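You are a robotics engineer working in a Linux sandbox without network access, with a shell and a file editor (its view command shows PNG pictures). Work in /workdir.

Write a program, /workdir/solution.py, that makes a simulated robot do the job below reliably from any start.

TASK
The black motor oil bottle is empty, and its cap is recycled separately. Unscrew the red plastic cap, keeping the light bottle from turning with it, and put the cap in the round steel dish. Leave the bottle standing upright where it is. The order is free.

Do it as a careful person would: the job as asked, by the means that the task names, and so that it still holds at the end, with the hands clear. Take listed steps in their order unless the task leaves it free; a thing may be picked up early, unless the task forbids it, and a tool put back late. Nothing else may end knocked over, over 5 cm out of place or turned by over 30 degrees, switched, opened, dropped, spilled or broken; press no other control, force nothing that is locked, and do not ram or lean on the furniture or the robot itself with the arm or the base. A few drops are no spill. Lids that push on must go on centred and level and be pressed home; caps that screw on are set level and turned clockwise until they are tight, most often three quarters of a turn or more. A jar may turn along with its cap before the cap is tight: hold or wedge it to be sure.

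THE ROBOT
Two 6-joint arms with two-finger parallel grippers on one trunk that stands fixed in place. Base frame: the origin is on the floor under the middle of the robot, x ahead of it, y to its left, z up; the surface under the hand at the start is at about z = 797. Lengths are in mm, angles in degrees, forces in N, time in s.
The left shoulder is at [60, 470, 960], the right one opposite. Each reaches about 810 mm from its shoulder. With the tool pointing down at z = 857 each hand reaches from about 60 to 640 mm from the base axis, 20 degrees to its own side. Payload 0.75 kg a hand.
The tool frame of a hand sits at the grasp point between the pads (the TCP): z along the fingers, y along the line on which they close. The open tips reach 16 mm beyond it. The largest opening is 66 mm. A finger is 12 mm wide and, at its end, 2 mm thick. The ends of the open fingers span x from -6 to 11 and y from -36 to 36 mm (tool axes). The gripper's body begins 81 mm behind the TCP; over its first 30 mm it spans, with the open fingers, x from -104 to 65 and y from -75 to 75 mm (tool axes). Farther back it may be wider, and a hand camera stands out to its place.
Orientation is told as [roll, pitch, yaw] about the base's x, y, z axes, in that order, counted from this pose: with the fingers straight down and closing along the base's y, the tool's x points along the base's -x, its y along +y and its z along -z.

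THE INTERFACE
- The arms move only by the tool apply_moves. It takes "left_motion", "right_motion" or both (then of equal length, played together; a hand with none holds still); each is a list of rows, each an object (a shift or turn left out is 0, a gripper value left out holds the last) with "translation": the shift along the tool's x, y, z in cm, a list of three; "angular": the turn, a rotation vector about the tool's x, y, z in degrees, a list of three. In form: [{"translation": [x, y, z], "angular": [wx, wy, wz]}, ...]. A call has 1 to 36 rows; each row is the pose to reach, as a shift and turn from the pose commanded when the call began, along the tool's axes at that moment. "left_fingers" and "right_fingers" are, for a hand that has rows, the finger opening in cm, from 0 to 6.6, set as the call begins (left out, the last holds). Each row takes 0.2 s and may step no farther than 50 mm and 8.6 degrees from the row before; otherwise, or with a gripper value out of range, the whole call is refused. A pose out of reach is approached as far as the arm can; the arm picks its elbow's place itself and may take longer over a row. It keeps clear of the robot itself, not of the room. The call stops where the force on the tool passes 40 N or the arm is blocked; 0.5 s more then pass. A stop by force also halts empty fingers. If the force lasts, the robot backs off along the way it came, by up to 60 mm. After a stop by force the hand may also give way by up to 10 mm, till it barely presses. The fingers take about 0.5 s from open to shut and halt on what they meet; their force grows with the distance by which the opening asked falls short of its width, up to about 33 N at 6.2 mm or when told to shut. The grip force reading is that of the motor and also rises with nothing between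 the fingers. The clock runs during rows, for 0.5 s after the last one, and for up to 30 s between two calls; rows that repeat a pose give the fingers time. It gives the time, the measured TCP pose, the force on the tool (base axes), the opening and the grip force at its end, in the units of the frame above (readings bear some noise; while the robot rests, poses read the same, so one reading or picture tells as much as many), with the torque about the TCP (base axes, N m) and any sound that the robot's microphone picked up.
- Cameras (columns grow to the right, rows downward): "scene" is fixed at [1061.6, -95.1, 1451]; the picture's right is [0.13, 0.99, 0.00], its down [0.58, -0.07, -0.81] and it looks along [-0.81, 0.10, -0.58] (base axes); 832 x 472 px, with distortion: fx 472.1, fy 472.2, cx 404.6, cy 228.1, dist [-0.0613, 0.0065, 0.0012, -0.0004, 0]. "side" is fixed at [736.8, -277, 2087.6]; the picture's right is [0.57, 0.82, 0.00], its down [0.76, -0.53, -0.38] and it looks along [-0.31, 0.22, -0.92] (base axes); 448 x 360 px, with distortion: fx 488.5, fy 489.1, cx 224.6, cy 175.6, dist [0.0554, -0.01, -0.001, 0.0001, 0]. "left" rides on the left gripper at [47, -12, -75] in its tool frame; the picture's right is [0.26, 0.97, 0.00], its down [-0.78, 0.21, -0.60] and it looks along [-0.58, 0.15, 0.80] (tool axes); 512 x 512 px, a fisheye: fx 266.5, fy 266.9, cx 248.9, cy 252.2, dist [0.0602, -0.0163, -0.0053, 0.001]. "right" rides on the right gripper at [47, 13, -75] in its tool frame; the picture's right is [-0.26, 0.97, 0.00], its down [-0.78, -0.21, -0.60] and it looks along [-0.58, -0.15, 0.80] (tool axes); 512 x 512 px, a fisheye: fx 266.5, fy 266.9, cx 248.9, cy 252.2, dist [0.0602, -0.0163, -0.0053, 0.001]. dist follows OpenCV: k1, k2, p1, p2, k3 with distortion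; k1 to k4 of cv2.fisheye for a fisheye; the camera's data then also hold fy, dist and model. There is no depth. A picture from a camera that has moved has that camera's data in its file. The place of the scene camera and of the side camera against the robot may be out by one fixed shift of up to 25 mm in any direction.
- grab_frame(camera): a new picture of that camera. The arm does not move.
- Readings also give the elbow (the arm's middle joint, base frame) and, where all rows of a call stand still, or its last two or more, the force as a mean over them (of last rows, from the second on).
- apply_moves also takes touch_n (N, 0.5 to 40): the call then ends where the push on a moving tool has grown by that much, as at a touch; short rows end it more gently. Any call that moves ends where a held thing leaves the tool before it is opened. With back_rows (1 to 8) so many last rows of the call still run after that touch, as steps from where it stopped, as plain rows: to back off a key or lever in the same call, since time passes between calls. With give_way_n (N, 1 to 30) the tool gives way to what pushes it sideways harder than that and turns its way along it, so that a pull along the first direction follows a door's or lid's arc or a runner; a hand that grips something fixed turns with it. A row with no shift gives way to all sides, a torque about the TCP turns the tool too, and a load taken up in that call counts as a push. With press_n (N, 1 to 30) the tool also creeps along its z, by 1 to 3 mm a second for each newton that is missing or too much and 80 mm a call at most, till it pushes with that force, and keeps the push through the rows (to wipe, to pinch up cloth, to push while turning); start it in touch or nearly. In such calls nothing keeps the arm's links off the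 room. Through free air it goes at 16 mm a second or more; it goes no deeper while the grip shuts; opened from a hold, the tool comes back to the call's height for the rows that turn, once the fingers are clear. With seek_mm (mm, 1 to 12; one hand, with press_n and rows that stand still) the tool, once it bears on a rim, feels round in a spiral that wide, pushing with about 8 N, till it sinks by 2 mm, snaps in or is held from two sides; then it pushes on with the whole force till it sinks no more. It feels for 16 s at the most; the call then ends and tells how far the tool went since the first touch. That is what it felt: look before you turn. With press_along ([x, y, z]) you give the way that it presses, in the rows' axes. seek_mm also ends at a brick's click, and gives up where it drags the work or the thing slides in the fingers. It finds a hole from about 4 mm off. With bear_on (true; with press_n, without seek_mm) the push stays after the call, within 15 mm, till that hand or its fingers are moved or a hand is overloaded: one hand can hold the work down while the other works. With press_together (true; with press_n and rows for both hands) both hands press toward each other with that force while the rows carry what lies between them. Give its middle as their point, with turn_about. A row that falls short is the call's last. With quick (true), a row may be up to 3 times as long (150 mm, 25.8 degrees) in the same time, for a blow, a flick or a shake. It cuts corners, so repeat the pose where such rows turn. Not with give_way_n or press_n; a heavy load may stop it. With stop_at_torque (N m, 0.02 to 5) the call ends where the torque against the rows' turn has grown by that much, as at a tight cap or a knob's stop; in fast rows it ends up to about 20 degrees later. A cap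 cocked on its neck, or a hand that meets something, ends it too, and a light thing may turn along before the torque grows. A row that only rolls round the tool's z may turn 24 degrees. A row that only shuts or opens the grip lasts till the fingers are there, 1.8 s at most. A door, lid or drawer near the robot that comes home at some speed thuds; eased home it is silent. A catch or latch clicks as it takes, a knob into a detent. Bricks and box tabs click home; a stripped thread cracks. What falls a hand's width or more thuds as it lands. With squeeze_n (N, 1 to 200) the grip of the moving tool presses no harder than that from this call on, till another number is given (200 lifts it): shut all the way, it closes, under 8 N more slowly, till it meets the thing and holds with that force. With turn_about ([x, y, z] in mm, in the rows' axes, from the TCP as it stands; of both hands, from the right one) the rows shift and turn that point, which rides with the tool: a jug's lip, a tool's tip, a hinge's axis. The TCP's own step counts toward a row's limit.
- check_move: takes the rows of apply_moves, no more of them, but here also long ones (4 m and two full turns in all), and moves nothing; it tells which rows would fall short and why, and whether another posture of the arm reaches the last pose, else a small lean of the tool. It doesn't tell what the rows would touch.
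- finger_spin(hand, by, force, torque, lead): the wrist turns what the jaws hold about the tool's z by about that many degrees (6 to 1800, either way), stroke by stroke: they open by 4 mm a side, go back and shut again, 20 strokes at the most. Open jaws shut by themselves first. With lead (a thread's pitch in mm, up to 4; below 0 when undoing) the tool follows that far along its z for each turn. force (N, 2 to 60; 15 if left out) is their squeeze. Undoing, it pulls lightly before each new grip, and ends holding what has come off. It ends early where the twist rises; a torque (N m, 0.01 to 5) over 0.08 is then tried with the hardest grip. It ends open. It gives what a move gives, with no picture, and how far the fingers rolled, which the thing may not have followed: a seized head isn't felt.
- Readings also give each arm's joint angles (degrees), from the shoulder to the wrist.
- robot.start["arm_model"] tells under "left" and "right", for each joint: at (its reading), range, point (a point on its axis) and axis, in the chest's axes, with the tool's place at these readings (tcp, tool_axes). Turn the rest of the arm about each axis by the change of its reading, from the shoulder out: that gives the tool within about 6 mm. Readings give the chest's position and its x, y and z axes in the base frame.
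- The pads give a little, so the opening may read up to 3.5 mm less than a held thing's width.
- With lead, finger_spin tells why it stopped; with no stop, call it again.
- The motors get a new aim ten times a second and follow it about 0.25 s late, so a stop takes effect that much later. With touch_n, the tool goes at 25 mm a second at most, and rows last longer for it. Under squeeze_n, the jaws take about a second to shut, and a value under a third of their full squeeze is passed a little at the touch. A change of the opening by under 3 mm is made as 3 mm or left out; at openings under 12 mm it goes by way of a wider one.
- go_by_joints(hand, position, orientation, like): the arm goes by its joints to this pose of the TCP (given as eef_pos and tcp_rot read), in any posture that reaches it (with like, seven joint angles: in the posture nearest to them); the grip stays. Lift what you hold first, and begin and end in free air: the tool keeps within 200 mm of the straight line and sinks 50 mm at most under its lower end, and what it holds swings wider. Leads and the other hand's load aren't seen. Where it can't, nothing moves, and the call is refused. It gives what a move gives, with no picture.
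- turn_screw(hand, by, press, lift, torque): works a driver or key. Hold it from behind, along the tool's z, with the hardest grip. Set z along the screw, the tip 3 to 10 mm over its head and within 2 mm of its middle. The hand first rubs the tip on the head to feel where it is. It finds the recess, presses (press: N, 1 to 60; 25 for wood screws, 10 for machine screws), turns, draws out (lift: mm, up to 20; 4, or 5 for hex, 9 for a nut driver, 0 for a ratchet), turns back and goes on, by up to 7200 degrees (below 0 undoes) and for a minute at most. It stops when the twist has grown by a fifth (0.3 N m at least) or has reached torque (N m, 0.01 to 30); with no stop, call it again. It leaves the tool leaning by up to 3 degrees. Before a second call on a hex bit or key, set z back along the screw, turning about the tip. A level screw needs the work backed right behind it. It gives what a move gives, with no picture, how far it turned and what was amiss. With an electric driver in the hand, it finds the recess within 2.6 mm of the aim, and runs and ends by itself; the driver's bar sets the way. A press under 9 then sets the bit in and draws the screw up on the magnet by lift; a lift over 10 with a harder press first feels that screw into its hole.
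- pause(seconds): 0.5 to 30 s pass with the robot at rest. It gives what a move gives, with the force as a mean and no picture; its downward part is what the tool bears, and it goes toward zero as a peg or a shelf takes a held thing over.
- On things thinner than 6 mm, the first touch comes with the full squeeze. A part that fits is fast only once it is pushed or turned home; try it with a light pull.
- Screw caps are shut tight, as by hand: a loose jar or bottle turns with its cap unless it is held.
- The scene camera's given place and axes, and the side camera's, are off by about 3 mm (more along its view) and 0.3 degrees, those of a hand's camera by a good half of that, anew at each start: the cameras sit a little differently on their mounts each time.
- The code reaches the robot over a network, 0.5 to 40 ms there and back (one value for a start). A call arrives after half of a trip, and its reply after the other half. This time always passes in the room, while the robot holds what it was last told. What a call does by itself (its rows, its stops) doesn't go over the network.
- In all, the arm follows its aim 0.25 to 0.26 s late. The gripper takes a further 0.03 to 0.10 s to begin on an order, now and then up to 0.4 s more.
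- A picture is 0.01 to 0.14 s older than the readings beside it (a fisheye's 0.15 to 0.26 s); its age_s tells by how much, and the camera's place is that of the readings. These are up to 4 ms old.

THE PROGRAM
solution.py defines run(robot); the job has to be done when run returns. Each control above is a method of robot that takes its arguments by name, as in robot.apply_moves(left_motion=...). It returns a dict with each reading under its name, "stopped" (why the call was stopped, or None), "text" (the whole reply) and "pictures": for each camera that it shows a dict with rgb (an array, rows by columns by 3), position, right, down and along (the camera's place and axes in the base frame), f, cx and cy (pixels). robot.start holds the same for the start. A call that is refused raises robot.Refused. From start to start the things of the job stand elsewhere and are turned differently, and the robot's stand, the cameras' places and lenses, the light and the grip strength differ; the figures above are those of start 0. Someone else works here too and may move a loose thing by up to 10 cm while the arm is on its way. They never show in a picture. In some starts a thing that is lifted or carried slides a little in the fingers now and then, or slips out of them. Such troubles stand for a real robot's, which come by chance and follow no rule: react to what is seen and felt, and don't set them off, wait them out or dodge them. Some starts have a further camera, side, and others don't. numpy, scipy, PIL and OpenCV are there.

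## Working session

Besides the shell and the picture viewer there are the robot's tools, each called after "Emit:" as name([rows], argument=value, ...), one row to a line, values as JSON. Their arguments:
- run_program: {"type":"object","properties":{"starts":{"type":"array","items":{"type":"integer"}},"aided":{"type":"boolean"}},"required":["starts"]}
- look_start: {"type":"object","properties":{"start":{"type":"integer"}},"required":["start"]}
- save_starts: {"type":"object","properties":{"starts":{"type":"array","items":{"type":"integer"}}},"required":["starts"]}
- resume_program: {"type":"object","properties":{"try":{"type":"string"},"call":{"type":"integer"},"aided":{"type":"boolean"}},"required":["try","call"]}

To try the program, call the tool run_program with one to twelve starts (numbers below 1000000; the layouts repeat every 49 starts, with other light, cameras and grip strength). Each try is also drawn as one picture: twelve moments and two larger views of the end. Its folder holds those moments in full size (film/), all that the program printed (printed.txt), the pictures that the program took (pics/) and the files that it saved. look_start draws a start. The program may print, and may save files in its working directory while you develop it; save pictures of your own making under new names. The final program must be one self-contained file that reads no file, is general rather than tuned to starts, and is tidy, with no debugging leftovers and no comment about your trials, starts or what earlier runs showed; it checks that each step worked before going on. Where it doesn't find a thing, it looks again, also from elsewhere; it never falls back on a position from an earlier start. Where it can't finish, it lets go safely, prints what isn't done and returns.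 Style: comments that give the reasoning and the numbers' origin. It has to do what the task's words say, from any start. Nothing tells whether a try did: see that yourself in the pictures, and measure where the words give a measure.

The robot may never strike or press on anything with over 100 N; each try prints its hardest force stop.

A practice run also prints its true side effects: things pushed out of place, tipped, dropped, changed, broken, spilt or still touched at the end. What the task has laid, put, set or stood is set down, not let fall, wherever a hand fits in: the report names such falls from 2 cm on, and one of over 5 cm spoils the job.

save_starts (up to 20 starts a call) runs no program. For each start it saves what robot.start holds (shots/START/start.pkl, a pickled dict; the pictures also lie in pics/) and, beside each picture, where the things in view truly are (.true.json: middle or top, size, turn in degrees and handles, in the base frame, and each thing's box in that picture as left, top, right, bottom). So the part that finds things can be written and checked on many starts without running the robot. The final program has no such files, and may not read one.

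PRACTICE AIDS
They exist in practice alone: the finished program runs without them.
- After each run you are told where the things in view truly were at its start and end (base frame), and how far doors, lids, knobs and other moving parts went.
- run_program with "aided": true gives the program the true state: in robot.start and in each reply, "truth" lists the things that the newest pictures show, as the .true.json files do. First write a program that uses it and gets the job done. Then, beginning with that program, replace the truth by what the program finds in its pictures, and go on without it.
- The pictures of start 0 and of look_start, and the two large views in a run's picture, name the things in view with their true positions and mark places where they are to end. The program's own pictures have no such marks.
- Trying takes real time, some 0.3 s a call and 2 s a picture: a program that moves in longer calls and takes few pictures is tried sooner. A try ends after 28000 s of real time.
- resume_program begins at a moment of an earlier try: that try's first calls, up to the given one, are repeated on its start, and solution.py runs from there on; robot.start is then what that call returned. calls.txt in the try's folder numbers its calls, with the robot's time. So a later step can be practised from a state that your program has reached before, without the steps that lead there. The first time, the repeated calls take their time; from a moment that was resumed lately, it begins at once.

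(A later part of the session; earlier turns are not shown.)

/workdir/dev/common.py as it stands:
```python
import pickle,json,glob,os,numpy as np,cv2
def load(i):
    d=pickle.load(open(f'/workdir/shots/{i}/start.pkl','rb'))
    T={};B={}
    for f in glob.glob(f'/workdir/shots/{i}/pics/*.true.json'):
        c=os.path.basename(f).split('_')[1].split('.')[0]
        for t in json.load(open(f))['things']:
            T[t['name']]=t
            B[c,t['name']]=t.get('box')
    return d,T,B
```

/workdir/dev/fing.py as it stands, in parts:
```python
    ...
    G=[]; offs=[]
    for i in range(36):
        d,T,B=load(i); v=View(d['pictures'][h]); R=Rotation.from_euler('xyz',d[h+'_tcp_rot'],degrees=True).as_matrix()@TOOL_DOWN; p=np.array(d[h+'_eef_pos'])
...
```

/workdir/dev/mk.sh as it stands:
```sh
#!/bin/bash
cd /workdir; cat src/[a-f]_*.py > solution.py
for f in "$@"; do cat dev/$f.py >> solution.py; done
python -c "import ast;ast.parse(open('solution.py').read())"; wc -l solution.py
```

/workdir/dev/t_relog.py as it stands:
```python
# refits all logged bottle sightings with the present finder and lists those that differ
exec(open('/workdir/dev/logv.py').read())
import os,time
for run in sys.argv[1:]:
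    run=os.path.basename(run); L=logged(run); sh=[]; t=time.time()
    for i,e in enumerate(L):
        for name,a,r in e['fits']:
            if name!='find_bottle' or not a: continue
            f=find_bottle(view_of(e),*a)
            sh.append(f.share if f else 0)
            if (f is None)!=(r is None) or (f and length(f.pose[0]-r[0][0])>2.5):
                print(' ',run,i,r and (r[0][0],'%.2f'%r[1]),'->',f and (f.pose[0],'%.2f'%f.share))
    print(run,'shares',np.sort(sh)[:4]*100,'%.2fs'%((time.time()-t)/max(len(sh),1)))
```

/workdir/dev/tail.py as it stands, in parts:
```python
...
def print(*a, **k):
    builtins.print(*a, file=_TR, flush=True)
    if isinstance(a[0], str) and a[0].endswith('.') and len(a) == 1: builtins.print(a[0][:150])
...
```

```bash
cd /workdir && sed -i 's/for i in range(36)/for i in range(49)/' dev/t_find.py && python dev/t_find.py b
```

```text
 0 |   -9   -3   14 y   1 s0.76 0.99 124  |  -14   -5   -3 y   0 s0.88 0.99 139  |    1    6    1 y   4 s0.83 0.92  75  | -                                  0.9s
 1 |  -10   -5   12 y   0 s0.83 0.98 129  |  -10   -5    1 y   1 s0.92 0.99 143  |  -15   -9    5 y  -3 s0.71 0.91 108  |    5   21   -1 y   1 s0.74 0.61  78  1.0s
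 2 |   -4    5    9 y  -0 s0.81 0.98 124  |    0    8   -2 y  -0 s0.79 0.98 116  |    1   -8    0 y  -3 s0.71 0.94  87  | -                                  0.8s
 3 |  -10   -8   11 y   0 s0.78 0.99 120  |   -9   -4    4 y  -0 s0.93 0.99 138  | -                                  | -                                  0.7s
 4 |  -11   -8    6 y   0 s0.81 0.97 125  |   -6   -7    6 y  -0 s0.94 0.99 147  | -                                  | -                                  0.8s
 5 |   -8  -12    4 y   1 s0.78 0.96 124  |   -5   -6    6 y  -3 s0.76 0.99 110  |  -16  -13    6 y  -3 s0.85 0.93 129  |   -0  -14   -7 y   1 s0.91 0.92 141  1.2s
 6 |    5   -1    2 y  -1 s0.94 0.96 152  |   -9    2   -3 y   2 s0.83 0.98 125  |  -10   -9    8 y   0 s0.77 0.93 115  | -                                  1.3s
 7 |  -13    9    7 y  -0 s0.95 0.98 144  |  -11   -4    2 y  -0 s0.67 0.96 100  | -                                  | -                                  0.7s
 8 |  -14    0    9 y   0 s0.84 0.98 128  |   -5   -3    7 y   0 s0.97 0.99 147  |  -11   -6   -6 y   1 s0.95 0.96  91  | -                                  1.1s
 9 |  -11  -14    1 y   1 s0.68 0.99 105  |   -4  -10    4 y   1 s0.77 0.99 120  |   -2   -7    3 y   4 s0.72 0.85  97  |   -5  -10   -7 y  -2 s0.81 0.62 116  0.9s
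10 |  -10    4   15 y  -0 s0.98 0.98 160  |  -12    2   -0 y  -2 s0.81 0.97 119  |    9    8    0 y  -3 s0.94 0.96 100  | -                                  0.8s
11 |   -7    0    4 y  -0 s0.85 0.97 129  |   -8    8    2 y   2 s0.84 0.99 124  |    5    3   -1 y  -3 s0.94 0.95 151  | -                                  1.1s
12 |  -12   -9    7 y  -1 s0.89 0.98 130  |   -8    3   -6 y  -2 s0.79 0.98 116  |   -7  -11   -3 y  -5 s0.94 0.94 104  | -                                  0.7s
13 |   -9   -1   11 y   0 s0.85 0.97 129  |   -4    3    7 y  -0 s0.67 0.94 105  |  -15    3    4 y  -1 s0.83 0.91 119  |    4  -10   -0 y  -0 s0.77 0.94 113  1.1s
14 |    5    1    7 y   1 s0.70 0.98 112  |    8   -2    5 y  -1 s0.87 0.95 134  | -                                  | -                                  0.7s
15 |   -4    3   -0 y  -0 s0.98 0.99 158  |    0   -1  -13 y  -0 s0.83 0.98 126  |    5   -1    6 y   2 s0.78 0.96  88  | -                                  0.8s
16 |    9   -9    7 y  -0 s0.96 0.98 157  |    2   -0    4 y  -1 s0.94 0.98 147  |   -9   -1   -8 y   3 s0.89 0.95 120  | -                                  1.0s
17 |   -2    8    7 y   1 s0.81 0.94 118  |  -11    8    4 y  -0 s0.94 0.98 144  |    9   11   -2 y   1 s0.93 0.94 147  | -                                  1.1s
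18 |   -0    5    7 y  -0 s0.89 0.97 136  |    3    4    2 y  -2 s0.71 0.96 106  |   10    6    2 y  -0 s0.95 0.97  90  | -                                  0.8s
19 |   -5   -2   10 y   0 s0.97 0.97 152  |   -7   -5    0 y   1 s0.75 0.98 110  |    1    4  -11 y   1 s0.86 0.90 100  | -                                  1.1s
20 |    1   -9    6 y  -1 s0.78 0.95 123  |    6   -5   -2 y  -2 s0.88 0.97 137  | -                                  | -                                  0.9s
21 |    5   -5   14 y  -1 s0.91 0.99 157  |    3   -5    1 y   1 s0.78 0.99 118  | -                                  | -                                  0.7s
22 |    3   -2    9 y   0 s0.96 0.95 159  |    3    4   -9 y   1 s0.93 0.96 145  |    3   10   -5 y   3 s0.78 0.94 121  | -                                  1.4s
23 |   12   -3   14 y  -0 s0.98 0.98 166  |   -2   -0   -3 y   1 s0.93 0.98 146  |    5    6    1 y   2 s0.83 0.93 129  | -                                  0.9s
24 |    3   -8    4 y  -0 s0.90 0.97 137  |    6   -7   -2 y  -1 s0.91 0.98 138  |   -1   17   -4 y   3 s0.91 0.96  71  | -                                  0.7s
25 |  -11   -4    8 y  -1 s0.82 0.98 127  |   -4   -4    7 y   0 s0.94 0.99 141  |    3   -1    6 y   2 s0.67 0.92  78  |   15   -6  -12 y  -1 s0.86 0.79  84  1.0s
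26 |  -17    5    9 y  -0 s0.74 0.99 113  |  -10    4   -1 y  -1 s0.78 0.98 123  | -                                  |  -10   -0   -2 y   4 s0.71 0.92 103  0.9s
27 |  -15    7    6 y   1 s0.81 0.98 126  |   -7   -1    7 y   1 s0.77 0.97 118  |   -0  -13    3 y  -1 s0.95 0.96  90  | -                                  0.7s
28 |  -20   10    7 y  -1 s0.80 0.98 128  |  -10   -2   -1 y   0 s0.82 0.98 125  | -                                  | -                                  0.5s
29 |   -1    6   10 y  -1 s0.74 0.98 125  |   -5    9   -1 y   1 s0.89 0.97 138  |    8   25  -13 y   5 s0.95 0.96  88  | -                                  0.8s
30 |   -3    7   11 y  -0 s0.90 0.98 147  |    1    7    5 y   0 s0.97 0.99  85  |   14   16   -7 y   2 s0.94 0.94  87  | -                                  0.8s
31 |    1   -5    4 y   1 s0.83 0.97 127  |    9    1    6 y   1 s0.96 0.99 144  | -                                  |   -9    4   11 y  -2 s0.74 0.58 104  0.8s
32 |   -8    6    4 y   0 s0.89 0.98 134  |    3    6   -6 y   0 s0.84 0.98 123  |    7   -6   -1 y  -3 s0.95 0.94 116  | -                                  0.8s
33 |   -8    3   10 y  -1 s0.82 0.98 133  |   -8    1   -2 y  -3 s0.90 0.96 137  | -                                  | -                                  0.6s
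34 |  -13    3   11 y  -3 s0.66 0.99 109  |   -9    6    0 y   0 s0.95 0.98 149  | -                                  | -                                  0.6s
35 |   -4    1    5 y   0 s0.70 0.97 110  |   -2    6   -3 y  -1 s0.71 0.98 107  |    4    4   -3 y   1 s0.78 0.93 121  | -                                  0.8s
36 |    9    2    6 y  -1 s0.83 0.97 129  |    7    7   -1 y   1 s0.84 0.98 131  | -                                  | -                                  0.7s
37 |  -13    2    2 y  -0 s0.83 0.98 126  |   -6   -6    9 y   0 s0.84 0.99 128  |   11  -13    5 y  -2 s0.80 0.94 120  | -                                  0.9s
38 |    6    2    5 y   1 s0.86 0.98 148  |    2    4   -0 y   0 s0.97 0.99 154  |    1   -6    6 y   1 s0.98 0.94  88  | -                                  1.3s
39 |    1    0    8 y  -0 s0.92 0.98 143  |   -7   -2    7 y   0 s0.75 0.96 116  |    4   -8    7 y  -1 s0.82 0.92  68  | -                                  0.8s
40 |  -16   -6   -3 y   0 s0.83 0.97 125  |   -1    2    0 y  -1 s0.79 0.98 125  |   -8   -9    4 y  11 s0.77 0.86  80  | -                                  0.8s
41 |   -4   -7   10 y  -0 s0.78 0.98 118  |  -10   -6    0 y   1 s0.94 0.97 151  | -                                  | -                                  0.5s
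42 |    1    3    5 y   1 s0.90 0.99 144  |    5    9   -2 y  -0 s0.88 0.98 137  |   -1    5   -2 y   3 s0.89 0.90 101  | -                                  0.7s
43 |    1  -13    7 y   1 s0.93 0.99 152  |   -2   -1   -5 y   1 s0.87 0.98 130  |   -8   -9  -10 y  -1 s0.94 0.94 114  | -                                  0.8s
44 |  -11   -3    2 y   1 s0.87 0.98 142  |   -8   -1   -3 y   1 s0.70 0.97 103  | -                                  | -                                  0.6s
45 |    6    1    3 y   0 s0.82 0.98 129  |    3    0   -0 y   1 s0.79 0.98 117  |   -5    2   -2 y   0 s0.96 0.94  93  | -                                  0.8s
46 |   -9    8    2 y  -1 s0.85 0.98 135  |   -1    8    2 y  -0 s0.58 0.97  88  | -                                  |  -11   10    1 y   4 s0.71 0.83  80  0.9s
47 |   -8   -1    9 y  -1 s0.87 0.99 134  |   -7   -6  -17 y   0 s0.90 0.96 138  | -                                  | -                                  1.1s
48 |  -13   11    7 y   0 s0.83 0.99 128  |    0    5   -9 y   1 s0.96 0.97 146  |    8    6   -1 y   3 s0.96 0.95  73  | -                                  0.8s
```

```bash
cd /workdir && cat dev/logv.py | head -30; R=$(ls -d runs/*/views.pkl | xargs -n1 dirname | awk -F/ '{split($2,a,"_"); if (a[1]+0>=22) print $2}'); echo $R | wc -w; A=$(echo $R | tr ' ' '\n' | awk 'NR%2==0'); B=$(echo $R | tr ' ' '\n' | awk 'NR%2==1'); (timeout 560 python dev/t_relog.py $A > /tmp/ra.txt 2>&1 &) ; timeout 560 python dev/t_relog.py $B > /tmp/rb.txt 2>&1; sleep 10; cat /tmp/ra.txt /tmp/rb.txt
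```

```text
import pickle,sys,cv2,numpy as np
sys.path.insert(0,'/workdir')
import glob
src=''.join(open(f).read() for f in sorted(glob.glob('/workdir/src/[a-f]_*.py')))
exec(src)
np.set_printoptions(precision=1,suppress=True,linewidth=200)
def logged(run):
    L=pickle.load(open('/workdir/runs/%s/views.pkl'%run,'rb'))
    for e in L:
        e['rgb']=cv2.imdecode(e['jpg'],1)
    return L
def view_of(e):
    v=View(dict(e['pic'],rgb=e['rgb'])); hide_hand(v,e['pose'],e['opening']); return v
def draw(v,rgb,model,pose,reach=3,scale=1):
    im=cv2.resize(rgb,None,fx=scale,fy=scale,interpolation=cv2.INTER_CUBIC)
    im[cv2.resize(v.free,None,fx=scale,fy=scale)==0]//=2
    if pose is not None:
        pts,out,edges,st,oc=find_edges(v,pose,model,reach)
        pix=v.project(pose[0]+pts@pose[1].T)
        for p,e,s in zip(pix,edges,st):
            cv2.circle(im,tuple(((p+.5)*scale).astype(int)),1,(255,255,0),-1)
            if s>.3: cv2.circle(im,tuple(((e+.5)*scale).astype(int)),1,(0,255,0),-1)
    return im
def sheet(ims,n,path):
    while len(ims)%n: ims.append(ims[0]*0)
    cv2.imwrite(path,np.vstack([np.hstack(ims[i:i+n]) for i in range(0,len(ims),n)])[...,::-1])
14
023_start72 shares [73.8 74.9 77.5 78.3] 0.22s
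031_start22006 shares [64.4 66.2 69.6 69.9] 0.23s
031_start293323 shares [60.3 61.9 69.2 70.7] 0.26s
031_start396886 shares [68.2 74.  76.7 78.2] 0.23s
031_start449730 shares [64.2 65.2 69.7 70.8] 0.29s
031_start656313 shares [63.4 64.4 65.2 66. ] 0.28s
031_start922477 shares [76.1 77.3 77.3 81.2] 0.25s
023_start252822 shares [59.2 63.2 63.3 69.1] 0.27s
031_start164691 shares [69.9 70.3 72.3 74.1] 0.21s
031_start252822 shares [59.2 60.5 67.2 71.5] 0.26s
031_start348935 shares [65.1 67.8 68.6 68.9] 0.24s
031_start401314 shares [61.7 62.1 71.  71.5] 0.27s
031_start612304 shares [72.8 73.9 75.  75.3] 0.21s
031_start874014 shares [59.1 63.9 65.1 72.4] 0.30s
```

```bash
cd /workdir && R=$(ls -d runs/*/views.pkl | xargs -n1 dirname | awk -F/ '{split($2,a,"_"); if (a[1]+0>=17 && a[1]+0<22) print $2}'); echo $R | wc -w; A=$(echo $R | tr ' ' '\n' | awk 'NR%2==0'); B=$(echo $R | tr ' ' '\n' | awk 'NR%2==1'); timeout 560 python dev/t_relog.py $A > /tmp/ra.txt 2>&1 & timeout 560 python dev/t_relog.py $B > /tmp/rb.txt 2>&1; wait; cat /tmp/ra.txt /tmp/rb.txt; dev/mk.sh; md5sum solution.py; grep -nE "development|_FAULTS|trace|truth|open\(" solution.py; awk 'length>100' solution.py
```

```text
18
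017_start1 shares [54.3 61.7 62.1 70.8] 0.29s
017_start14 shares [66.6 72.3 76.1 76.5] 0.19s
017_start21 shares [65.8 65.9 74.9 75. ] 0.23s
017_start4 shares [62.8 64.4 73.9 75.3] 0.27s
017_start9 shares [63.6 63.7 68.7 70.2] 0.25s
018_start12 shares [71.1 72.8 74.9 75.4] 0.21s
018_start26 shares [69.5 72.3 72.8 77.1] 0.25s
018_start9 shares [61.7 68.1 69.7 70. ] 0.24s
021_start42 shares [57.9 66.6 69.3 70.4] 0.29s
017_start0 shares [ 0.  52.4 54.8 55.8] 0.31s
017_start12 shares [71.8 72.7 75.4 76. ] 0.23s
017_start18 shares [60.4 62.5 67.  67.8] 0.29s
017_start26 shares [70.2 72.8 75.9 76.5] 0.23s
017_start5 shares [59.6 63.6 68.7 70.6] 0.26s
018_start1 shares [54.5 61.6 62.8 72.1] 0.27s
018_start14 shares [69.6 73.  74.5 76.5] 0.21s
018_start5 shares [58.6 63.5 70.  70.2] 0.31s
021_start37 shares [71.4 73.4 75.3 77.9] 0.24s
1476 solution.py
4bb8e5efd92f2272fd07e0c208351da0  solution.py
```

```bash
cd /workdir && cp solution.py dev/final_candidate2.py && python - <<'E'
import numpy as np, glob
used={int(d.split('start')[1]) for d in glob.glob('runs/*_start*')}
r=np.random.default_rng(606)
L=r.permutation(49); s=[int(49*r.integers(100,20000)+l) for l in L]
assert not used&set(s)
for i in range(0,49,12): print(s[i:i+12], [x%49 for x in s[i:i+12]])
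E
```

```text
[170874, 913040, 605572, 61185, 867469, 766799, 806810, 121124, 861335, 608151, 899727, 421834] [11, 23, 30, 33, 22, 47, 25, 45, 13, 12, 38, 42]
[201123, 788904, 43680, 177136, 587943, 277228, 475162, 230326, 528468, 480188, 974626, 550778] [27, 4, 21, 1, 41, 35, 9, 26, 3, 37, 16, 18]
[61737, 406830, 921004, 631993, 548312, 406916, 309135, 641645, 153041, 945559, 766146, 175670] [46, 32, 0, 40, 2, 20, 43, 39, 14, 6, 31, 5]
[904940, 31281, 890207, 693043, 342030, 877373, 585263, 935096, 865923, 330326, 764905, 883371] [8, 19, 24, 36, 10, 28, 7, 29, 44, 17, 15, 48]
[16155] [34]
```

Emit:
run_program(starts=[84863])

```text
start 84863: the program ran to its end; ended at 171 s after 136 calls; force stops 0; side effects: none; picture: runs/037_start84863/film.png
truly, at the start (base frame, mm): motor oil bottle middle [414.0, 78.0, 908.0], turned 112.0 degrees; lid middle [414.0, 78.0, 1012.0], turned 112.0 degrees; steel parts dish middle [654.0, -55.0, 818.0], turned -178.0 degrees
truly, at the end (base frame, mm): motor oil bottle middle [412.0, 74.0, 909.0], turned 113.0 degrees; lid middle [647.0, -58.0, 822.0], turned 46.0 degrees; steel parts dish middle [654.0, -54.0, 818.0], turned -176.0 degrees
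truly, parts that move: lockout tail cap turns from 0 (shut) to 90 (open) degrees: 0 at the start, 0 to 0 on the way, 0 at the end; flashlight button slides from 0 (shut) to 2 (open) mm: -0 at the start, -0 to -0 on the way, -0 at the end
The cap lies in the dish.
```

Emit:
run_program(starts=[170874,913040,605572,61185,867469,766799,806810,121124,861335,608151,899727,421834])

```text
start 170874: the program ran to its end; ended at 173 s after 137 calls; force stops 0; side effects: none; picture: runs/038_start170874/film.png
truly, at the start (base frame, mm): motor oil bottle middle [532.0, 203.0, 908.0], turned -87.0 degrees; lid middle [532.0, 203.0, 1012.0], turned -87.0 degrees; steel parts dish middle [607.0, -112.0, 818.0], turned 10.0 degrees
truly, at the end (base frame, mm): motor oil bottle middle [528.0, 202.0, 908.0], turned -87.0 degrees; lid middle [607.0, -111.0, 822.0], turned 171.0 degrees; steel parts dish middle [608.0, -112.0, 818.0], turned 10.0 degrees
truly, parts that move: flashlight button slides from 0 (shut) to 2 (open) mm: -0 at the start, -0 to -0 on the way, -0 at the end; lockout tail cap turns from 0 (shut) to 90 (open) degrees: 0 at the start, 0 to 0 on the way, 0 at the end
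The cap lies in the dish.

start 913040: the program ran to its end; ended at 164 s after 124 calls; force stops 0; side effects: none; picture: runs/038_start913040/film.png
truly, at the start (base frame, mm): motor oil bottle middle [477.0, 188.0, 908.0], turned -171.0 degrees; lid middle [477.0, 188.0, 1012.0], turned -171.0 degrees; steel parts dish middle [647.0, -69.0, 818.0], turned -176.0 degrees
truly, at the end (base frame, mm): motor oil bottle middle [479.0, 185.0, 909.0], turned -171.0 degrees; lid middle [635.0, -82.0, 822.0], turned 59.0 degrees; steel parts dish middle [647.0, -69.0, 818.0], turned -176.0 degrees
truly, parts that move: lockout tail cap turns from 0 (shut) to 90 (open) degrees: 0 at the start, 0 to 0 on the way, 0 at the end
The cap lies in the dish.

start 605572: the program ran to its end; ended at 185 s after 148 calls; force stops 0; side effects: none; picture: runs/038_start605572/film.png
truly, at the start (base frame, mm): motor oil bottle middle [453.0, 77.0, 908.0], turned -125.0 degrees; lid middle [453.0, 77.0, 1012.0], turned -125.0 degrees; steel parts dish middle [683.0, -118.0, 818.0], turned 75.0 degrees
truly, at the end (base frame, mm): motor oil bottle middle [452.0, 76.0, 909.0], turned -126.0 degrees; lid middle [671.0, -127.0, 822.0], turned 129.0 degrees; steel parts dish middle [683.0, -117.0, 818.0], turned 77.0 degrees
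truly, parts that move: lockout tail cap turns from 0 (shut) to 90 (open) degrees: 0 at the start, 0 to 0 on the way, 0 at the end
The cap lies in the dish.

start 61185: the program ran to its end; ended at 140 s after 119 calls; force stops 0; side effects: none; picture: runs/038_start61185/film.png
truly, at the start (base frame, mm): motor oil bottle middle [362.0, -2.0, 908.0], turned -125.0 degrees; lid middle [362.0, -2.0, 1012.0], turned -125.0 degrees; steel parts dish middle [543.0, -71.0, 818.0], turned 44.0 degrees
truly, at the end (base frame, mm): motor oil bottle middle [358.0, -3.0, 909.0], turned -124.0 degrees; lid middle [541.0, -71.0, 822.0], turned 143.0 degrees; steel parts dish middle [544.0, -71.0, 818.0], turned 45.0 degrees
truly, parts that move: lockout tail cap turns from 0 (shut) to 90 (open) degrees: 0 at the start, 0 to 0 on the way, 0 at the end
The cap lies in the dish.

start 867469: the program ran to its end; ended at 166 s after 147 calls; force stops 0; side effects: none; picture: runs/038_start867469/film.png
truly, at the start (base frame, mm): motor oil bottle middle [429.0, 72.0, 908.0], turned 8.0 degrees; lid middle [429.0, 72.0, 1012.0], turned 8.0 degrees; steel parts dish middle [719.0, -158.0, 818.0], turned 12.0 degrees
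truly, at the end (base frame, mm): motor oil bottle middle [430.0, 70.0, 909.0], turned 8.0 degrees; lid middle [707.0, -169.0, 822.0], turned -133.0 degrees; steel parts dish middle [717.0, -159.0, 818.0], turned 15.0 degrees
truly, parts that move: flashlight button slides from 0 (shut) to 2 (open) mm: -0 at the start, -0 to -0 on the way, -0 at the end; lockout tail cap turns from 0 (shut) to 90 (open) degrees: 0 at the start, 0 to 0 on the way, 0 at the end
The cap lies in the dish.

start 766799: the program ran to its end; ended at 179 s after 144 calls; force stops 0; side effects: none; picture: runs/038_start766799/film.png
truly, at the start (base frame, mm): motor oil bottle middle [496.0, 148.0, 908.0], turned 81.0 degrees; lid middle [496.0, 148.0, 1012.0], turned 81.0 degrees; steel parts dish middle [575.0, -117.0, 818.0], turned -144.0 degrees
truly, at the end (base frame, mm): motor oil bottle middle [495.0, 148.0, 909.0], turned 80.0 degrees; lid middle [579.0, -116.0, 822.0], turned -10.0 degrees; steel parts dish middle [575.0, -117.0, 818.0], turned -144.0 degrees
truly, parts that move: lockout tail cap turns from 0 (shut) to 90 (open) degrees: 0 at the start, 0 to 0 on the way, 0 at the end
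The cap lies in the dish.

start 806810: the program ran to its end; ended at 183 s after 160 calls; force stops 0; side effects: none; picture: runs/038_start806810/film.png
truly, at the start (base frame, mm): motor oil bottle middle [330.0, 90.0, 908.0], turned 0.0 degrees; lid middle [330.0, 90.0, 1012.0], turned 0.0 degrees; steel parts dish middle [596.0, -32.0, 818.0], turned -73.0 degrees
truly, at the end (base frame, mm): motor oil bottle middle [332.0, 89.0, 908.0], turned 0.0 degrees; lid middle [588.0, -37.0, 822.0], turned -115.0 degrees; steel parts dish middle [596.0, -32.0, 818.0], turned -73.0 degrees
truly, parts that move: flashlight button slides from 0 (shut) to 2 (open) mm: -0 at the start, -0 to -0 on the way, -0 at the end; lockout tail cap turns from 0 (shut) to 90 (open) degrees: 0 at the start, 0 to 0 on the way, 0 at the end
The cap lies in the dish.

start 121124: the program ran to its end; ended at 191 s after 155 calls; force stops 0; side effects: none; picture: runs/038_start121124/film.png
truly, at the start (base frame, mm): motor oil bottle middle [468.0, 118.0, 908.0], turned -61.0 degrees; lid middle [468.0, 118.0, 1012.0], turned -61.0 degrees; steel parts dish middle [702.0, -124.0, 818.0], turned -98.0 degrees
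truly, at the end (base frame, mm): motor oil bottle middle [470.0, 116.0, 908.0], turned -60.0 degrees; lid middle [687.0, -129.0, 822.0], turned -158.0 degrees; steel parts dish middle [702.0, -124.0, 818.0], turned -98.0 degrees
truly, parts that move: lockout tail cap turns from 0 (shut) to 90 (open) degrees: 0 at the start, 0 to 0 on the way, 0 at the end
The cap lies in the dish.

start 861335: the program ran to its end; ended at 142 s after 120 calls; force stops 0; side effects: none; picture: runs/038_start861335/film.png
truly, at the start (base frame, mm): motor oil bottle middle [281.0, 69.0, 908.0], turned -155.0 degrees; lid middle [281.0, 69.0, 1012.0], turned -155.0 degrees; steel parts dish middle [637.0, 20.0, 818.0], turned -82.0 degrees; sponge middle [610.0, 180.0, 813.0]
truly, at the end (base frame, mm): motor oil bottle middle [283.0, 70.0, 909.0], turned -153.0 degrees; lid middle [637.0, 30.0, 822.0], turned -174.0 degrees; steel parts dish middle [637.0, 21.0, 818.0], turned -80.0 degrees
truly, parts that move: lockout tail cap turns from 0 (shut) to 90 (open) degrees: 0 at the start, 0 to 0 on the way, 0 at the end
The cap lies in the dish.

start 608151: the program ran to its end; ended at 170 s after 147 calls; force stops 0; side effects: none; picture: runs/038_start608151/film.png
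truly, at the start (base frame, mm): motor oil bottle middle [474.0, 51.0, 908.0], turned 138.0 degrees; lid middle [474.0, 51.0, 1012.0], turned 138.0 degrees; steel parts dish middle [656.0, -195.0, 818.0], turned 17.0 degrees
truly, at the end (base frame, mm): motor oil bottle middle [476.0, 50.0, 908.0], turned 137.0 degrees; lid middle [655.0, -194.0, 822.0], turned 44.0 degrees; steel parts dish middle [656.0, -196.0, 818.0], turned 17.0 degrees
truly, parts that move: lockout tail cap turns from 0 (shut) to 90 (open) degrees: 0 at the start, 0 to 0 on the way, 0 at the end
The cap lies in the dish.

start 899727: the program ran to its end; ended at 209 s after 163 calls; force stops 0; side effects: none; picture: runs/038_start899727/film.png
truly, at the start (base frame, mm): motor oil bottle middle [451.0, 251.0, 908.0], turned 65.0 degrees; lid middle [451.0, 251.0, 1012.0], turned 65.0 degrees; steel parts dish middle [646.0, 38.0, 818.0], turned 87.0 degrees
truly, at the end (base frame, mm): motor oil bottle middle [452.0, 251.0, 909.0], turned 66.0 degrees; lid middle [629.0, 57.0, 822.0], turned 41.0 degrees; steel parts dish middle [644.0, 39.0, 818.0], turned 85.0 degrees
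The cap lies in the dish.

start 421834: the program ran to its end; ended at 192 s after 158 calls; force stops 0; side effects: none; picture: runs/038_start421834/film.png
truly, at the start (base frame, mm): motor oil bottle middle [476.0, 126.0, 908.0], turned 109.0 degrees; lid middle [476.0, 126.0, 1012.0], turned 109.0 degrees; steel parts dish middle [606.0, -183.0, 818.0], turned -129.0 degrees
truly, at the end (base frame, mm): motor oil bottle middle [481.0, 124.0, 908.0], turned 109.0 degrees; lid middle [600.0, -186.0, 822.0], turned 53.0 degrees; steel parts dish middle [604.0, -185.0, 818.0], turned -125.0 degrees
The cap lies in the dish.
```

View /workdir/runs/038_start899727/film.png

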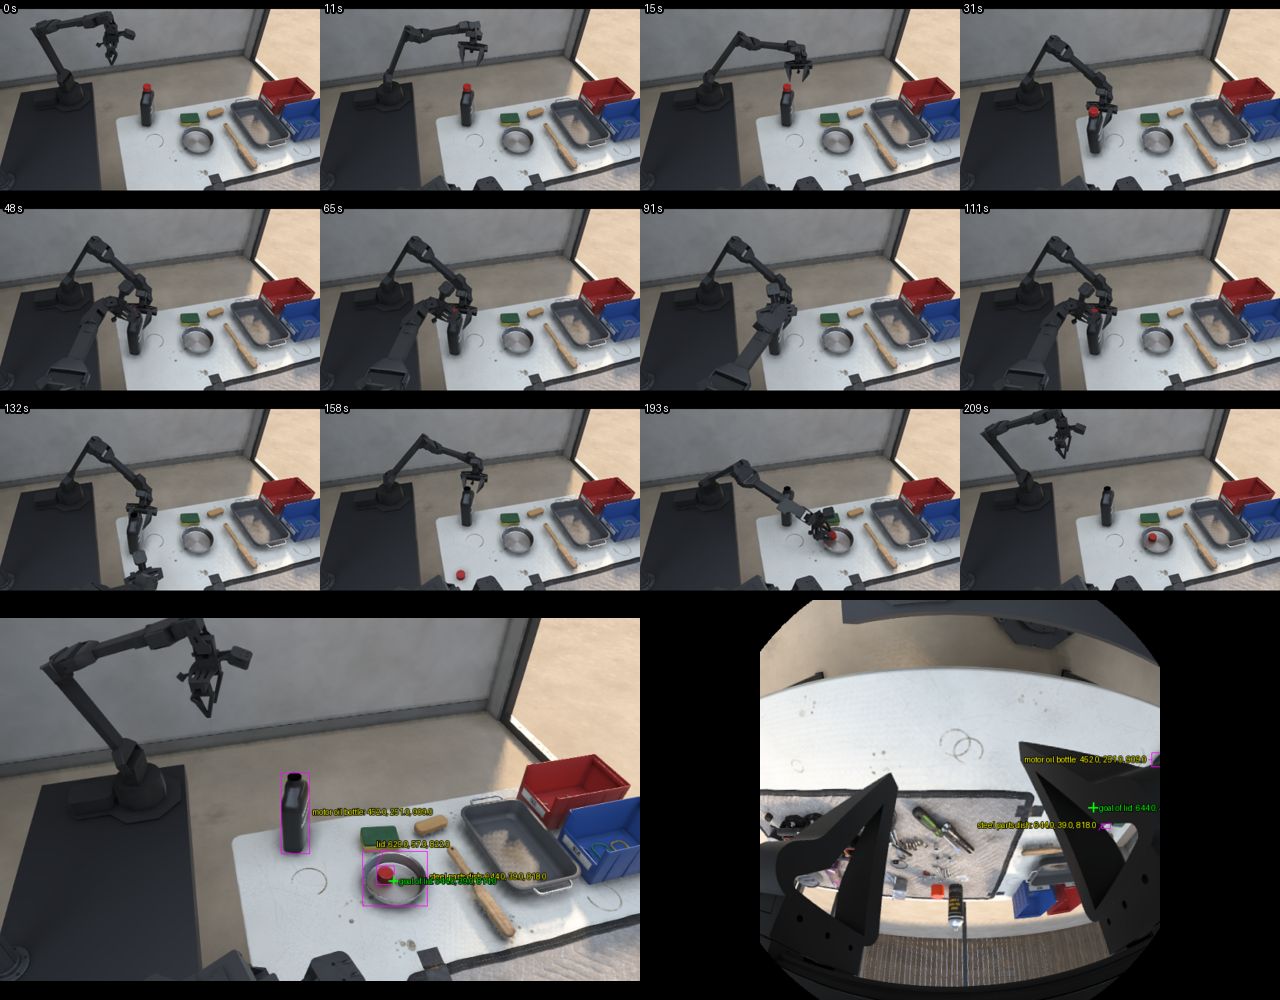

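Emit:
run_program(starts=[201123,788904,43680,177136,587943,277228,475162,230326,528468,480188,974626,550778])

```text
start 201123: the program ran to its end; ended at 151 s after 128 calls; force stops 0; side effects: none; picture: runs/039_start201123/film.png
truly, at the start (base frame, mm): motor oil bottle middle [482.0, 37.0, 908.0], turned 147.0 degrees; lid middle [482.0, 37.0, 1012.0], turned 146.0 degrees; steel parts dish middle [631.0, -159.0, 818.0], turned -133.0 degrees
truly, at the end (base frame, mm): motor oil bottle middle [484.0, 35.0, 908.0], turned 147.0 degrees; lid middle [631.0, -157.0, 822.0], turned 59.0 degrees; steel parts dish middle [631.0, -159.0, 818.0], turned -133.0 degrees
truly, parts that move: lockout tail cap turns from 0 (shut) to 90 (open) degrees: 0 at the start, 0 to 0 on the way, 0 at the end
The cap lies in the dish.

start 788904: the program ran to its end; ended at 174 s after 150 calls; force stops 0; side effects: none; picture: runs/039_start788904/film.png
truly, at the start (base frame, mm): motor oil bottle middle [376.0, 97.0, 908.0], turned 70.0 degrees; lid middle [376.0, 97.0, 1012.0], turned 70.0 degrees; steel parts dish middle [646.0, -95.0, 818.0], turned -23.0 degrees
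truly, at the end (base frame, mm): motor oil bottle middle [381.0, 94.0, 909.0], turned 69.0 degrees; lid middle [645.0, -96.0, 822.0], turned -35.0 degrees; steel parts dish middle [648.0, -97.0, 818.0], turned -22.0 degrees
truly, parts that move: lockout tail cap turns from 0 (shut) to 90 (open) degrees: 0 at the start, 0 to 0 on the way, 0 at the end
The cap lies in the dish.

start 43680: the program ran to its end; ended at 153 s after 123 calls; force stops 0; side effects: none; picture: runs/039_start43680/film.png
truly, at the start (base frame, mm): motor oil bottle middle [423.0, 68.0, 908.0], turned -86.0 degrees; lid middle [423.0, 68.0, 1012.0], turned -86.0 degrees; steel parts dish middle [574.0, 23.0, 818.0], turned -149.0 degrees; sponge middle [610.0, 180.0, 813.0]
truly, at the end (base frame, mm): motor oil bottle middle [422.0, 70.0, 908.0], turned -87.0 degrees; lid middle [566.0, 29.0, 822.0], turned 170.0 degrees; steel parts dish middle [575.0, 27.0, 818.0], turned -144.0 degrees
truly, parts that move: lockout tail cap turns from 0 (shut) to 90 (open) degrees: 0 at the start, 0 to 0 on the way, 0 at the end
The cap lies in the dish.

start 177136: the program ran to its end; ended at 171 s after 148 calls; force stops 0; side effects: none; picture: runs/039_start177136/film.png
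truly, at the start (base frame, mm): motor oil bottle middle [358.0, 149.0, 908.0], turned -73.0 degrees; lid middle [358.0, 149.0, 1012.0], turned -73.0 degrees; steel parts dish middle [601.0, -95.0, 818.0], turned -113.0 degrees; sponge middle [610.0, 180.0, 813.0]
truly, at the end (base frame, mm): motor oil bottle middle [358.0, 149.0, 909.0], turned -74.0 degrees; lid middle [603.0, -94.0, 822.0], turned -141.0 degrees; steel parts dish middle [602.0, -97.0, 818.0], turned -114.0 degrees
truly, parts that move: flashlight button slides from 0 (shut) to 2 (open) mm: -0 at the start, -0 to -0 on the way, -0 at the end
The cap lies in the dish.

start 587943: the program ran to its end; ended at 222 s after 182 calls; force stops 0; side effects: none; picture: runs/039_start587943/film.png
truly, at the start (base frame, mm): motor oil bottle middle [421.0, -38.0, 908.0], turned -147.0 degrees; lid middle [421.0, -38.0, 1012.0], turned -147.0 degrees; steel parts dish middle [606.0, -141.0, 818.0], turned -109.0 degrees
truly, at the end (base frame, mm): motor oil bottle middle [424.0, -39.0, 908.0], turned -146.0 degrees; lid middle [607.0, -140.0, 822.0], turned 137.0 degrees; steel parts dish middle [606.0, -141.0, 818.0], turned -109.0 degrees
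truly, parts that move: lockout tail cap turns from 0 (shut) to 90 (open) degrees: 0 at the start, 0 to 0 on the way, 0 at the end
The cap lies in the dish.

start 277228: the program ran to its end; ended at 171 s after 152 calls; force stops 0; side effects: none; picture: runs/039_start277228/film.png
truly, at the start (base frame, mm): motor oil bottle middle [482.0, 60.0, 908.0], turned 6.0 degrees; lid middle [482.0, 60.0, 1012.0], turned 6.0 degrees; steel parts dish middle [633.0, -154.0, 818.0], turned -79.0 degrees
truly, at the end (base frame, mm): motor oil bottle middle [484.0, 56.0, 909.0], turned 7.0 degrees; lid middle [635.0, -155.0, 822.0], turned -57.0 degrees; steel parts dish middle [633.0, -155.0, 818.0], turned -80.0 degrees
truly, parts that move: flashlight button slides from 0 (shut) to 2 (open) mm: -0 at the start, -0 to -0 on the way, -0 at the end; lockout tail cap turns from 0 (shut) to 90 (open) degrees: 0 at the start, 0 to 0 on the way, 0 at the end
The cap lies in the dish.

start 475162: the program ran to its end; ended at 171 s after 145 calls; force stops 0; side effects: none; picture: runs/039_start475162/film.png
truly, at the start (base frame, mm): motor oil bottle middle [330.0, 78.0, 908.0], turned -49.0 degrees; lid middle [330.0, 78.0, 1012.0], turned -49.0 degrees; steel parts dish middle [590.0, -154.0, 818.0], turned -44.0 degrees
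truly, at the end (base frame, mm): motor oil bottle middle [333.0, 77.0, 908.0], turned -50.0 degrees; lid middle [591.0, -154.0, 822.0], turned -131.0 degrees; steel parts dish middle [590.0, -154.0, 818.0], turned -44.0 degrees
truly, parts that move: lockout tail cap turns from 0 (shut) to 90 (open) degrees: 0 at the start, 0 to 0 on the way, 0 at the end
The cap lies in the dish.

start 230326: the program ran to its end; ended at 186 s after 148 calls; force stops 0; side effects: none; picture: runs/039_start230326/film.png
truly, at the start (base frame, mm): motor oil bottle middle [338.0, -52.0, 908.0], turned -158.0 degrees; lid middle [338.0, -52.0, 1012.0], turned -159.0 degrees; steel parts dish middle [675.0, -220.0, 818.0], turned 179.0 degrees
truly, at the end (base frame, mm): motor oil bottle middle [341.0, -52.0, 909.0], turned -157.0 degrees; lid middle [674.0, -217.0, 822.0], turned 124.0 degrees; steel parts dish middle [674.0, -219.0, 818.0], turned -178.0 degrees
truly, parts that move: lockout tail cap turns from 0 (shut) to 90 (open) degrees: 0 at the start, 0 to 0 on the way, 0 at the end; flashlight button slides from 0 (shut) to 2 (open) mm: -0 at the start, -0 to -0 on the way, -0 at the end
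The cap lies in the dish.

start 528468: the program ran to its end; ended at 166 s after 138 calls; force stops 0; side effects: none; picture: runs/039_start528468/film.png
truly, at the start (base frame, mm): motor oil bottle middle [363.0, 43.0, 908.0], turned -174.0 degrees; lid middle [363.0, 43.0, 1012.0], turned -174.0 degrees; steel parts dish middle [576.0, -47.0, 818.0], turned 153.0 degrees
truly, at the end (base frame, mm): motor oil bottle middle [366.0, 38.0, 908.0], turned -173.0 degrees; lid middle [576.0, -47.0, 822.0], turned 110.0 degrees; steel parts dish middle [579.0, -48.0, 818.0], turned 153.0 degrees
truly, parts that move: flashlight button slides from 0 (shut) to 2 (open) mm: -0 at the start, -0 to -0 on the way, -0 at the end; lockout tail cap turns from 0 (shut) to 90 (open) degrees: 0 at the start, 0 to 0 on the way, 0 at the end
The cap lies in the dish.

start 480188: the program ran to its end; ended at 200 s after 166 calls; force stops 0; side effects: none; picture: runs/039_start480188/film.png
truly, at the start (base frame, mm): motor oil bottle middle [441.0, 118.0, 908.0], turned 143.0 degrees; lid middle [441.0, 118.0, 1012.0], turned 143.0 degrees; steel parts dish middle [598.0, -165.0, 818.0], turned 81.0 degrees
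truly, at the end (base frame, mm): motor oil bottle middle [443.0, 115.0, 909.0], turned 144.0 degrees; lid middle [598.0, -169.0, 822.0], turned 74.0 degrees; steel parts dish middle [599.0, -168.0, 818.0], turned 77.0 degrees
The cap lies in the dish.

start 974626: the program ran to its end; ended at 174 s after 152 calls; force stops 0; side effects: none; picture: runs/039_start974626/film.png
truly, at the start (base frame, mm): motor oil bottle middle [438.0, 70.0, 908.0], turned -14.0 degrees; lid middle [438.0, 70.0, 1012.0], turned -14.0 degrees; steel parts dish middle [585.0, -164.0, 818.0], turned 163.0 degrees
truly, at the end (base frame, mm): motor oil bottle middle [440.0, 73.0, 908.0], turned -15.0 degrees; lid middle [587.0, -168.0, 822.0], turned -84.0 degrees; steel parts dish middle [584.0, -165.0, 818.0], turned 166.0 degrees
truly, parts that move: lockout tail cap turns from 0 (shut) to 90 (open) degrees: 0 at the start, 0 to 0 on the way, 0 at the end
The cap lies in the dish.

start 550778: the program ran to its end; ended at 141 s after 116 calls; force stops 0; side effects: none; picture: runs/039_start550778/film.png
truly, at the start (base frame, mm): motor oil bottle middle [427.0, 18.0, 908.0], turned -90.0 degrees; lid middle [427.0, 18.0, 1012.0], turned -90.0 degrees; steel parts dish middle [646.0, -218.0, 818.0], turned -79.0 degrees
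truly, at the end (base frame, mm): motor oil bottle middle [425.0, 16.0, 909.0], turned -90.0 degrees; lid middle [646.0, -217.0, 822.0], turned 163.0 degrees; steel parts dish middle [647.0, -219.0, 818.0], turned -79.0 degrees
truly, parts that move: flashlight button slides from 0 (shut) to 2 (open) mm: -0 at the start, -0 to -0 on the way, -0 at the end; lockout tail cap turns from 0 (shut) to 90 (open) degrees: 0 at the start, 0 to 0 on the way, 0 at the end
The cap lies in the dish.
```

Emit:
run_program(starts=[61737,406830,921004,631993,548312,406916,309135,641645,153041,945559,766146,175670])

```text
start 61737: the program ran to its end; ended at 146 s after 122 calls; force stops 0; side effects: none; picture: runs/040_start61737/film.png
truly, at the start (base frame, mm): motor oil bottle middle [368.0, 114.0, 908.0], turned 78.0 degrees; lid middle [368.0, 114.0, 1012.0], turned 78.0 degrees; steel parts dish middle [659.0, -161.0, 818.0], turned -87.0 degrees
truly, at the end (base frame, mm): motor oil bottle middle [370.0, 113.0, 908.0], turned 77.0 degrees; lid middle [657.0, -160.0, 822.0], turned -43.0 degrees; steel parts dish middle [658.0, -162.0, 818.0], turned -86.0 degrees
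truly, parts that move: lockout tail cap turns from 0 (shut) to 90 (open) degrees: 0 at the start, 0 to 0 on the way, 0 at the end
The cap lies in the dish.

start 406830: the program ran to its end; ended at 194 s after 156 calls; force stops 0; side effects: none; picture: runs/040_start406830/film.png
truly, at the start (base frame, mm): motor oil bottle middle [464.0, 52.0, 908.0], turned 130.0 degrees; lid middle [464.0, 52.0, 1012.0], turned 130.0 degrees; steel parts dish middle [716.0, -156.0, 818.0], turned 71.0 degrees
truly, at the end (base frame, mm): motor oil bottle middle [463.0, 47.0, 909.0], turned 132.0 degrees; lid middle [708.0, -156.0, 822.0], turned 47.0 degrees; steel parts dish middle [715.0, -157.0, 818.0], turned 69.0 degrees
truly, parts that move: lockout tail cap turns from 0 (shut) to 90 (open) degrees: 0 at the start, 0 to 0 on the way, 0 at the end
The cap lies in the dish.

start 921004: the program ran to its end; ended at 175 s after 157 calls; force stops 0; side effects: none; picture: runs/040_start921004/film.png
truly, at the start (base frame, mm): motor oil bottle middle [384.0, 64.0, 908.0], turned 136.0 degrees; lid middle [384.0, 64.0, 1012.0], turned 136.0 degrees; steel parts dish middle [578.0, -24.0, 818.0], turned -167.0 degrees; sponge middle [610.0, 130.0, 813.0]
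truly, at the end (base frame, mm): motor oil bottle middle [383.0, 65.0, 908.0], turned 136.0 degrees; lid middle [579.0, -25.0, 822.0], turned 18.0 degrees; steel parts dish middle [578.0, -24.0, 818.0], turned -167.0 degrees
truly, parts that move: lockout tail cap turns from 0 (shut) to 90 (open) degrees: 0 at the start, 0 to 0 on the way, 0 at the end; flashlight button slides from 0 (shut) to 2 (open) mm: -0 at the start, -0 to -0 on the way, -0 at the end
The cap lies in the dish.

start 631993: the program ran to its end; ended at 180 s after 149 calls; force stops 0; side effects: none; picture: runs/040_start631993/film.png
truly, at the start (base frame, mm): motor oil bottle middle [384.0, 170.0, 908.0], turned 127.0 degrees; lid middle [384.0, 170.0, 1012.0], turned 127.0 degrees; steel parts dish middle [636.0, -109.0, 818.0], turned 106.0 degrees; sponge middle [610.0, 180.0, 813.0]
truly, at the end (base frame, mm): motor oil bottle middle [385.0, 170.0, 909.0], turned 127.0 degrees; lid middle [630.0, -110.0, 822.0], turned 26.0 degrees; steel parts dish middle [636.0, -109.0, 818.0], turned 106.0 degrees
truly, parts that move: lockout tail cap turns from 0 (shut) to 90 (open) degrees: 0 at the start, 0 to 0 on the way, 0 at the end
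The cap lies in the dish.

start 548312: the program ran to its end; ended at 172 s after 149 calls; force stops 0; side effects: none; picture: runs/040_start548312/film.png
truly, at the start (base frame, mm): motor oil bottle middle [413.0, 87.0, 908.0], turned -175.0 degrees; lid middle [413.0, 87.0, 1012.0], turned -175.0 degrees; steel parts dish middle [598.0, -66.0, 818.0], turned 11.0 degrees; sponge middle [610.0, 130.0, 813.0]
truly, at the end (base frame, mm): motor oil bottle middle [415.0, 85.0, 909.0], turned -175.0 degrees; lid middle [596.0, -65.0, 822.0], turned 100.0 degrees; steel parts dish middle [598.0, -67.0, 818.0], turned 11.0 degrees
truly, parts that move: lockout tail cap turns from 0 (shut) to 90 (open) degrees: 0 at the start, 0 to 0 on the way, 0 at the end; flashlight button slides from 0 (shut) to 2 (open) mm: -0 at the start, -0 to -0 on the way, -0 at the end
The cap lies in the dish.

start 406916: the program ran to its end; ended at 140 s after 116 calls; force stops 0; side effects: none; picture: runs/040_start406916/film.png
truly, at the start (base frame, mm): motor oil bottle middle [385.0, 39.0, 908.0], turned 51.0 degrees; lid middle [385.0, 39.0, 1012.0], turned 51.0 degrees; steel parts dish middle [583.0, -2.0, 818.0], turned -137.0 degrees; sponge middle [610.0, 180.0, 813.0]
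truly, at the end (base frame, mm): motor oil bottle middle [386.0, 38.0, 908.0], turned 51.0 degrees; lid middle [572.0, -7.0, 822.0], turned -62.0 degrees; steel parts dish middle [583.0, -2.0, 818.0], turned -136.0 degrees
truly, parts that move: lockout tail cap turns from 0 (shut) to 90 (open) degrees: 0 at the start, 0 to 0 on the way, 0 at the end
The cap lies in the dish.

start 309135: the program ran to its end; ended at 164 s after 124 calls; force stops 0; side effects: none; picture: runs/040_start309135/film.png
truly, at the start (base frame, mm): motor oil bottle middle [436.0, 203.0, 908.0], turned 98.0 degrees; lid middle [436.0, 203.0, 1012.0], turned 98.0 degrees; steel parts dish middle [655.0, -95.0, 818.0], turned -163.0 degrees
truly, at the end (base frame, mm): motor oil bottle middle [440.0, 203.0, 909.0], turned 98.0 degrees; lid middle [651.0, -102.0, 822.0], turned -25.0 degrees; steel parts dish middle [655.0, -95.0, 818.0], turned -163.0 degrees
truly, parts that move: flashlight button slides from 0 (shut) to 2 (open) mm: -0 at the start, -0 to -0 on the way, -0 at the end; lockout tail cap turns from 0 (shut) to 90 (open) degrees: 0 at the start, 0 to 0 on the way, 0 at the end
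The cap lies in the dish.

start 641645: the program ran to its end; ended at 182 s after 154 calls; force stops 1, the hardest at 40 N; side effects: none; picture: runs/040_start641645/film.png
truly, at the start (base frame, mm): motor oil bottle middle [405.0, 144.0, 908.0], turned -45.0 degrees; lid middle [405.0, 144.0, 1012.0], turned -45.0 degrees; steel parts dish middle [642.0, -107.0, 818.0], turned 96.0 degrees; sponge middle [610.0, 130.0, 813.0]
truly, at the end (base frame, mm): motor oil bottle middle [404.0, 140.0, 909.0], turned -45.0 degrees; lid middle [639.0, -110.0, 822.0], turned -155.0 degrees; steel parts dish middle [642.0, -107.0, 818.0], turned 96.0 degrees
truly, parts that move: lockout tail cap turns from 0 (shut) to 90 (open) degrees: 0 at the start, 0 to 0 on the way, 0 at the end
The cap lies in the dish.

start 153041: the program ran to its end; ended at 147 s after 124 calls; force stops 0; side effects: none; picture: runs/040_start153041/film.png
truly, at the start (base frame, mm): motor oil bottle middle [452.0, -9.0, 908.0], turned 0.0 degrees; lid middle [452.0, -9.0, 1012.0], turned 0.0 degrees; steel parts dish middle [639.0, -125.0, 818.0], turned 86.0 degrees
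truly, at the end (base frame, mm): motor oil bottle middle [453.0, -12.0, 908.0], turned 1.0 degrees; lid middle [641.0, -124.0, 822.0], turned -104.0 degrees; steel parts dish middle [639.0, -125.0, 818.0], turned 86.0 degrees
truly, parts that move: lockout tail cap turns from 0 (shut) to 90 (open) degrees: 0 at the start, 0 to 0 on the way, 0 at the end
The cap lies in the dish.

start 945559: the program ran to its end; ended at 176 s after 141 calls; force stops 0; side effects: none; picture: runs/040_start945559/film.png
truly, at the start (base frame, mm): motor oil bottle middle [270.0, 195.0, 908.0], turned -82.0 degrees; lid middle [270.0, 195.0, 1012.0], turned -83.0 degrees; steel parts dish middle [554.0, -156.0, 818.0], turned -9.0 degrees
truly, at the end (base frame, mm): motor oil bottle middle [270.0, 196.0, 908.0], turned -82.0 degrees; lid middle [558.0, -155.0, 822.0], turned -180.0 degrees; steel parts dish middle [554.0, -156.0, 818.0], turned -9.0 degrees
truly, parts that move: flashlight button slides from 0 (shut) to 2 (open) mm: -0 at the start, -0 to -0 on the way, -0 at the end
The cap lies in the dish.

start 766146: the program ran to its end; ended at 174 s after 154 calls; force stops 0; side effects: none; picture: runs/040_start766146/film.png
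truly, at the start (base frame, mm): motor oil bottle middle [345.0, 123.0, 908.0], turned -68.0 degrees; lid middle [345.0, 123.0, 1012.0], turned -68.0 degrees; steel parts dish middle [620.0, -124.0, 818.0], turned 59.0 degrees
truly, at the end (base frame, mm): motor oil bottle middle [344.0, 120.0, 909.0], turned -67.0 degrees; lid middle [624.0, -125.0, 822.0], turned -175.0 degrees; steel parts dish middle [620.0, -124.0, 818.0], turned 59.0 degrees
truly, parts that move: lockout tail cap turns from 0 (shut) to 90 (open) degrees: 0 at the start, 0 to 0 on the way, 0 at the end
The cap lies in the dish.

start 175670: the program ran to its end; ended at 144 s after 113 calls; force stops 0; side effects: none; picture: runs/040_start175670/film.png
truly, at the start (base frame, mm): motor oil bottle middle [283.0, 77.0, 908.0], turned -62.0 degrees; lid middle [283.0, 77.0, 1012.0], turned -62.0 degrees; steel parts dish middle [569.0, -44.0, 818.0], turned 159.0 degrees; sponge middle [610.0, 180.0, 813.0]
truly, at the end (base frame, mm): motor oil bottle middle [285.0, 75.0, 909.0], turned -64.0 degrees; lid middle [568.0, -42.0, 822.0], turned 176.0 degrees; steel parts dish middle [569.0, -44.0, 818.0], turned 160.0 degrees
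truly, parts that move: lockout tail cap turns from 0 (shut) to 90 (open) degrees: 0 at the start, 0 to 0 on the way, 0 at the end
The cap lies in the dish.
```

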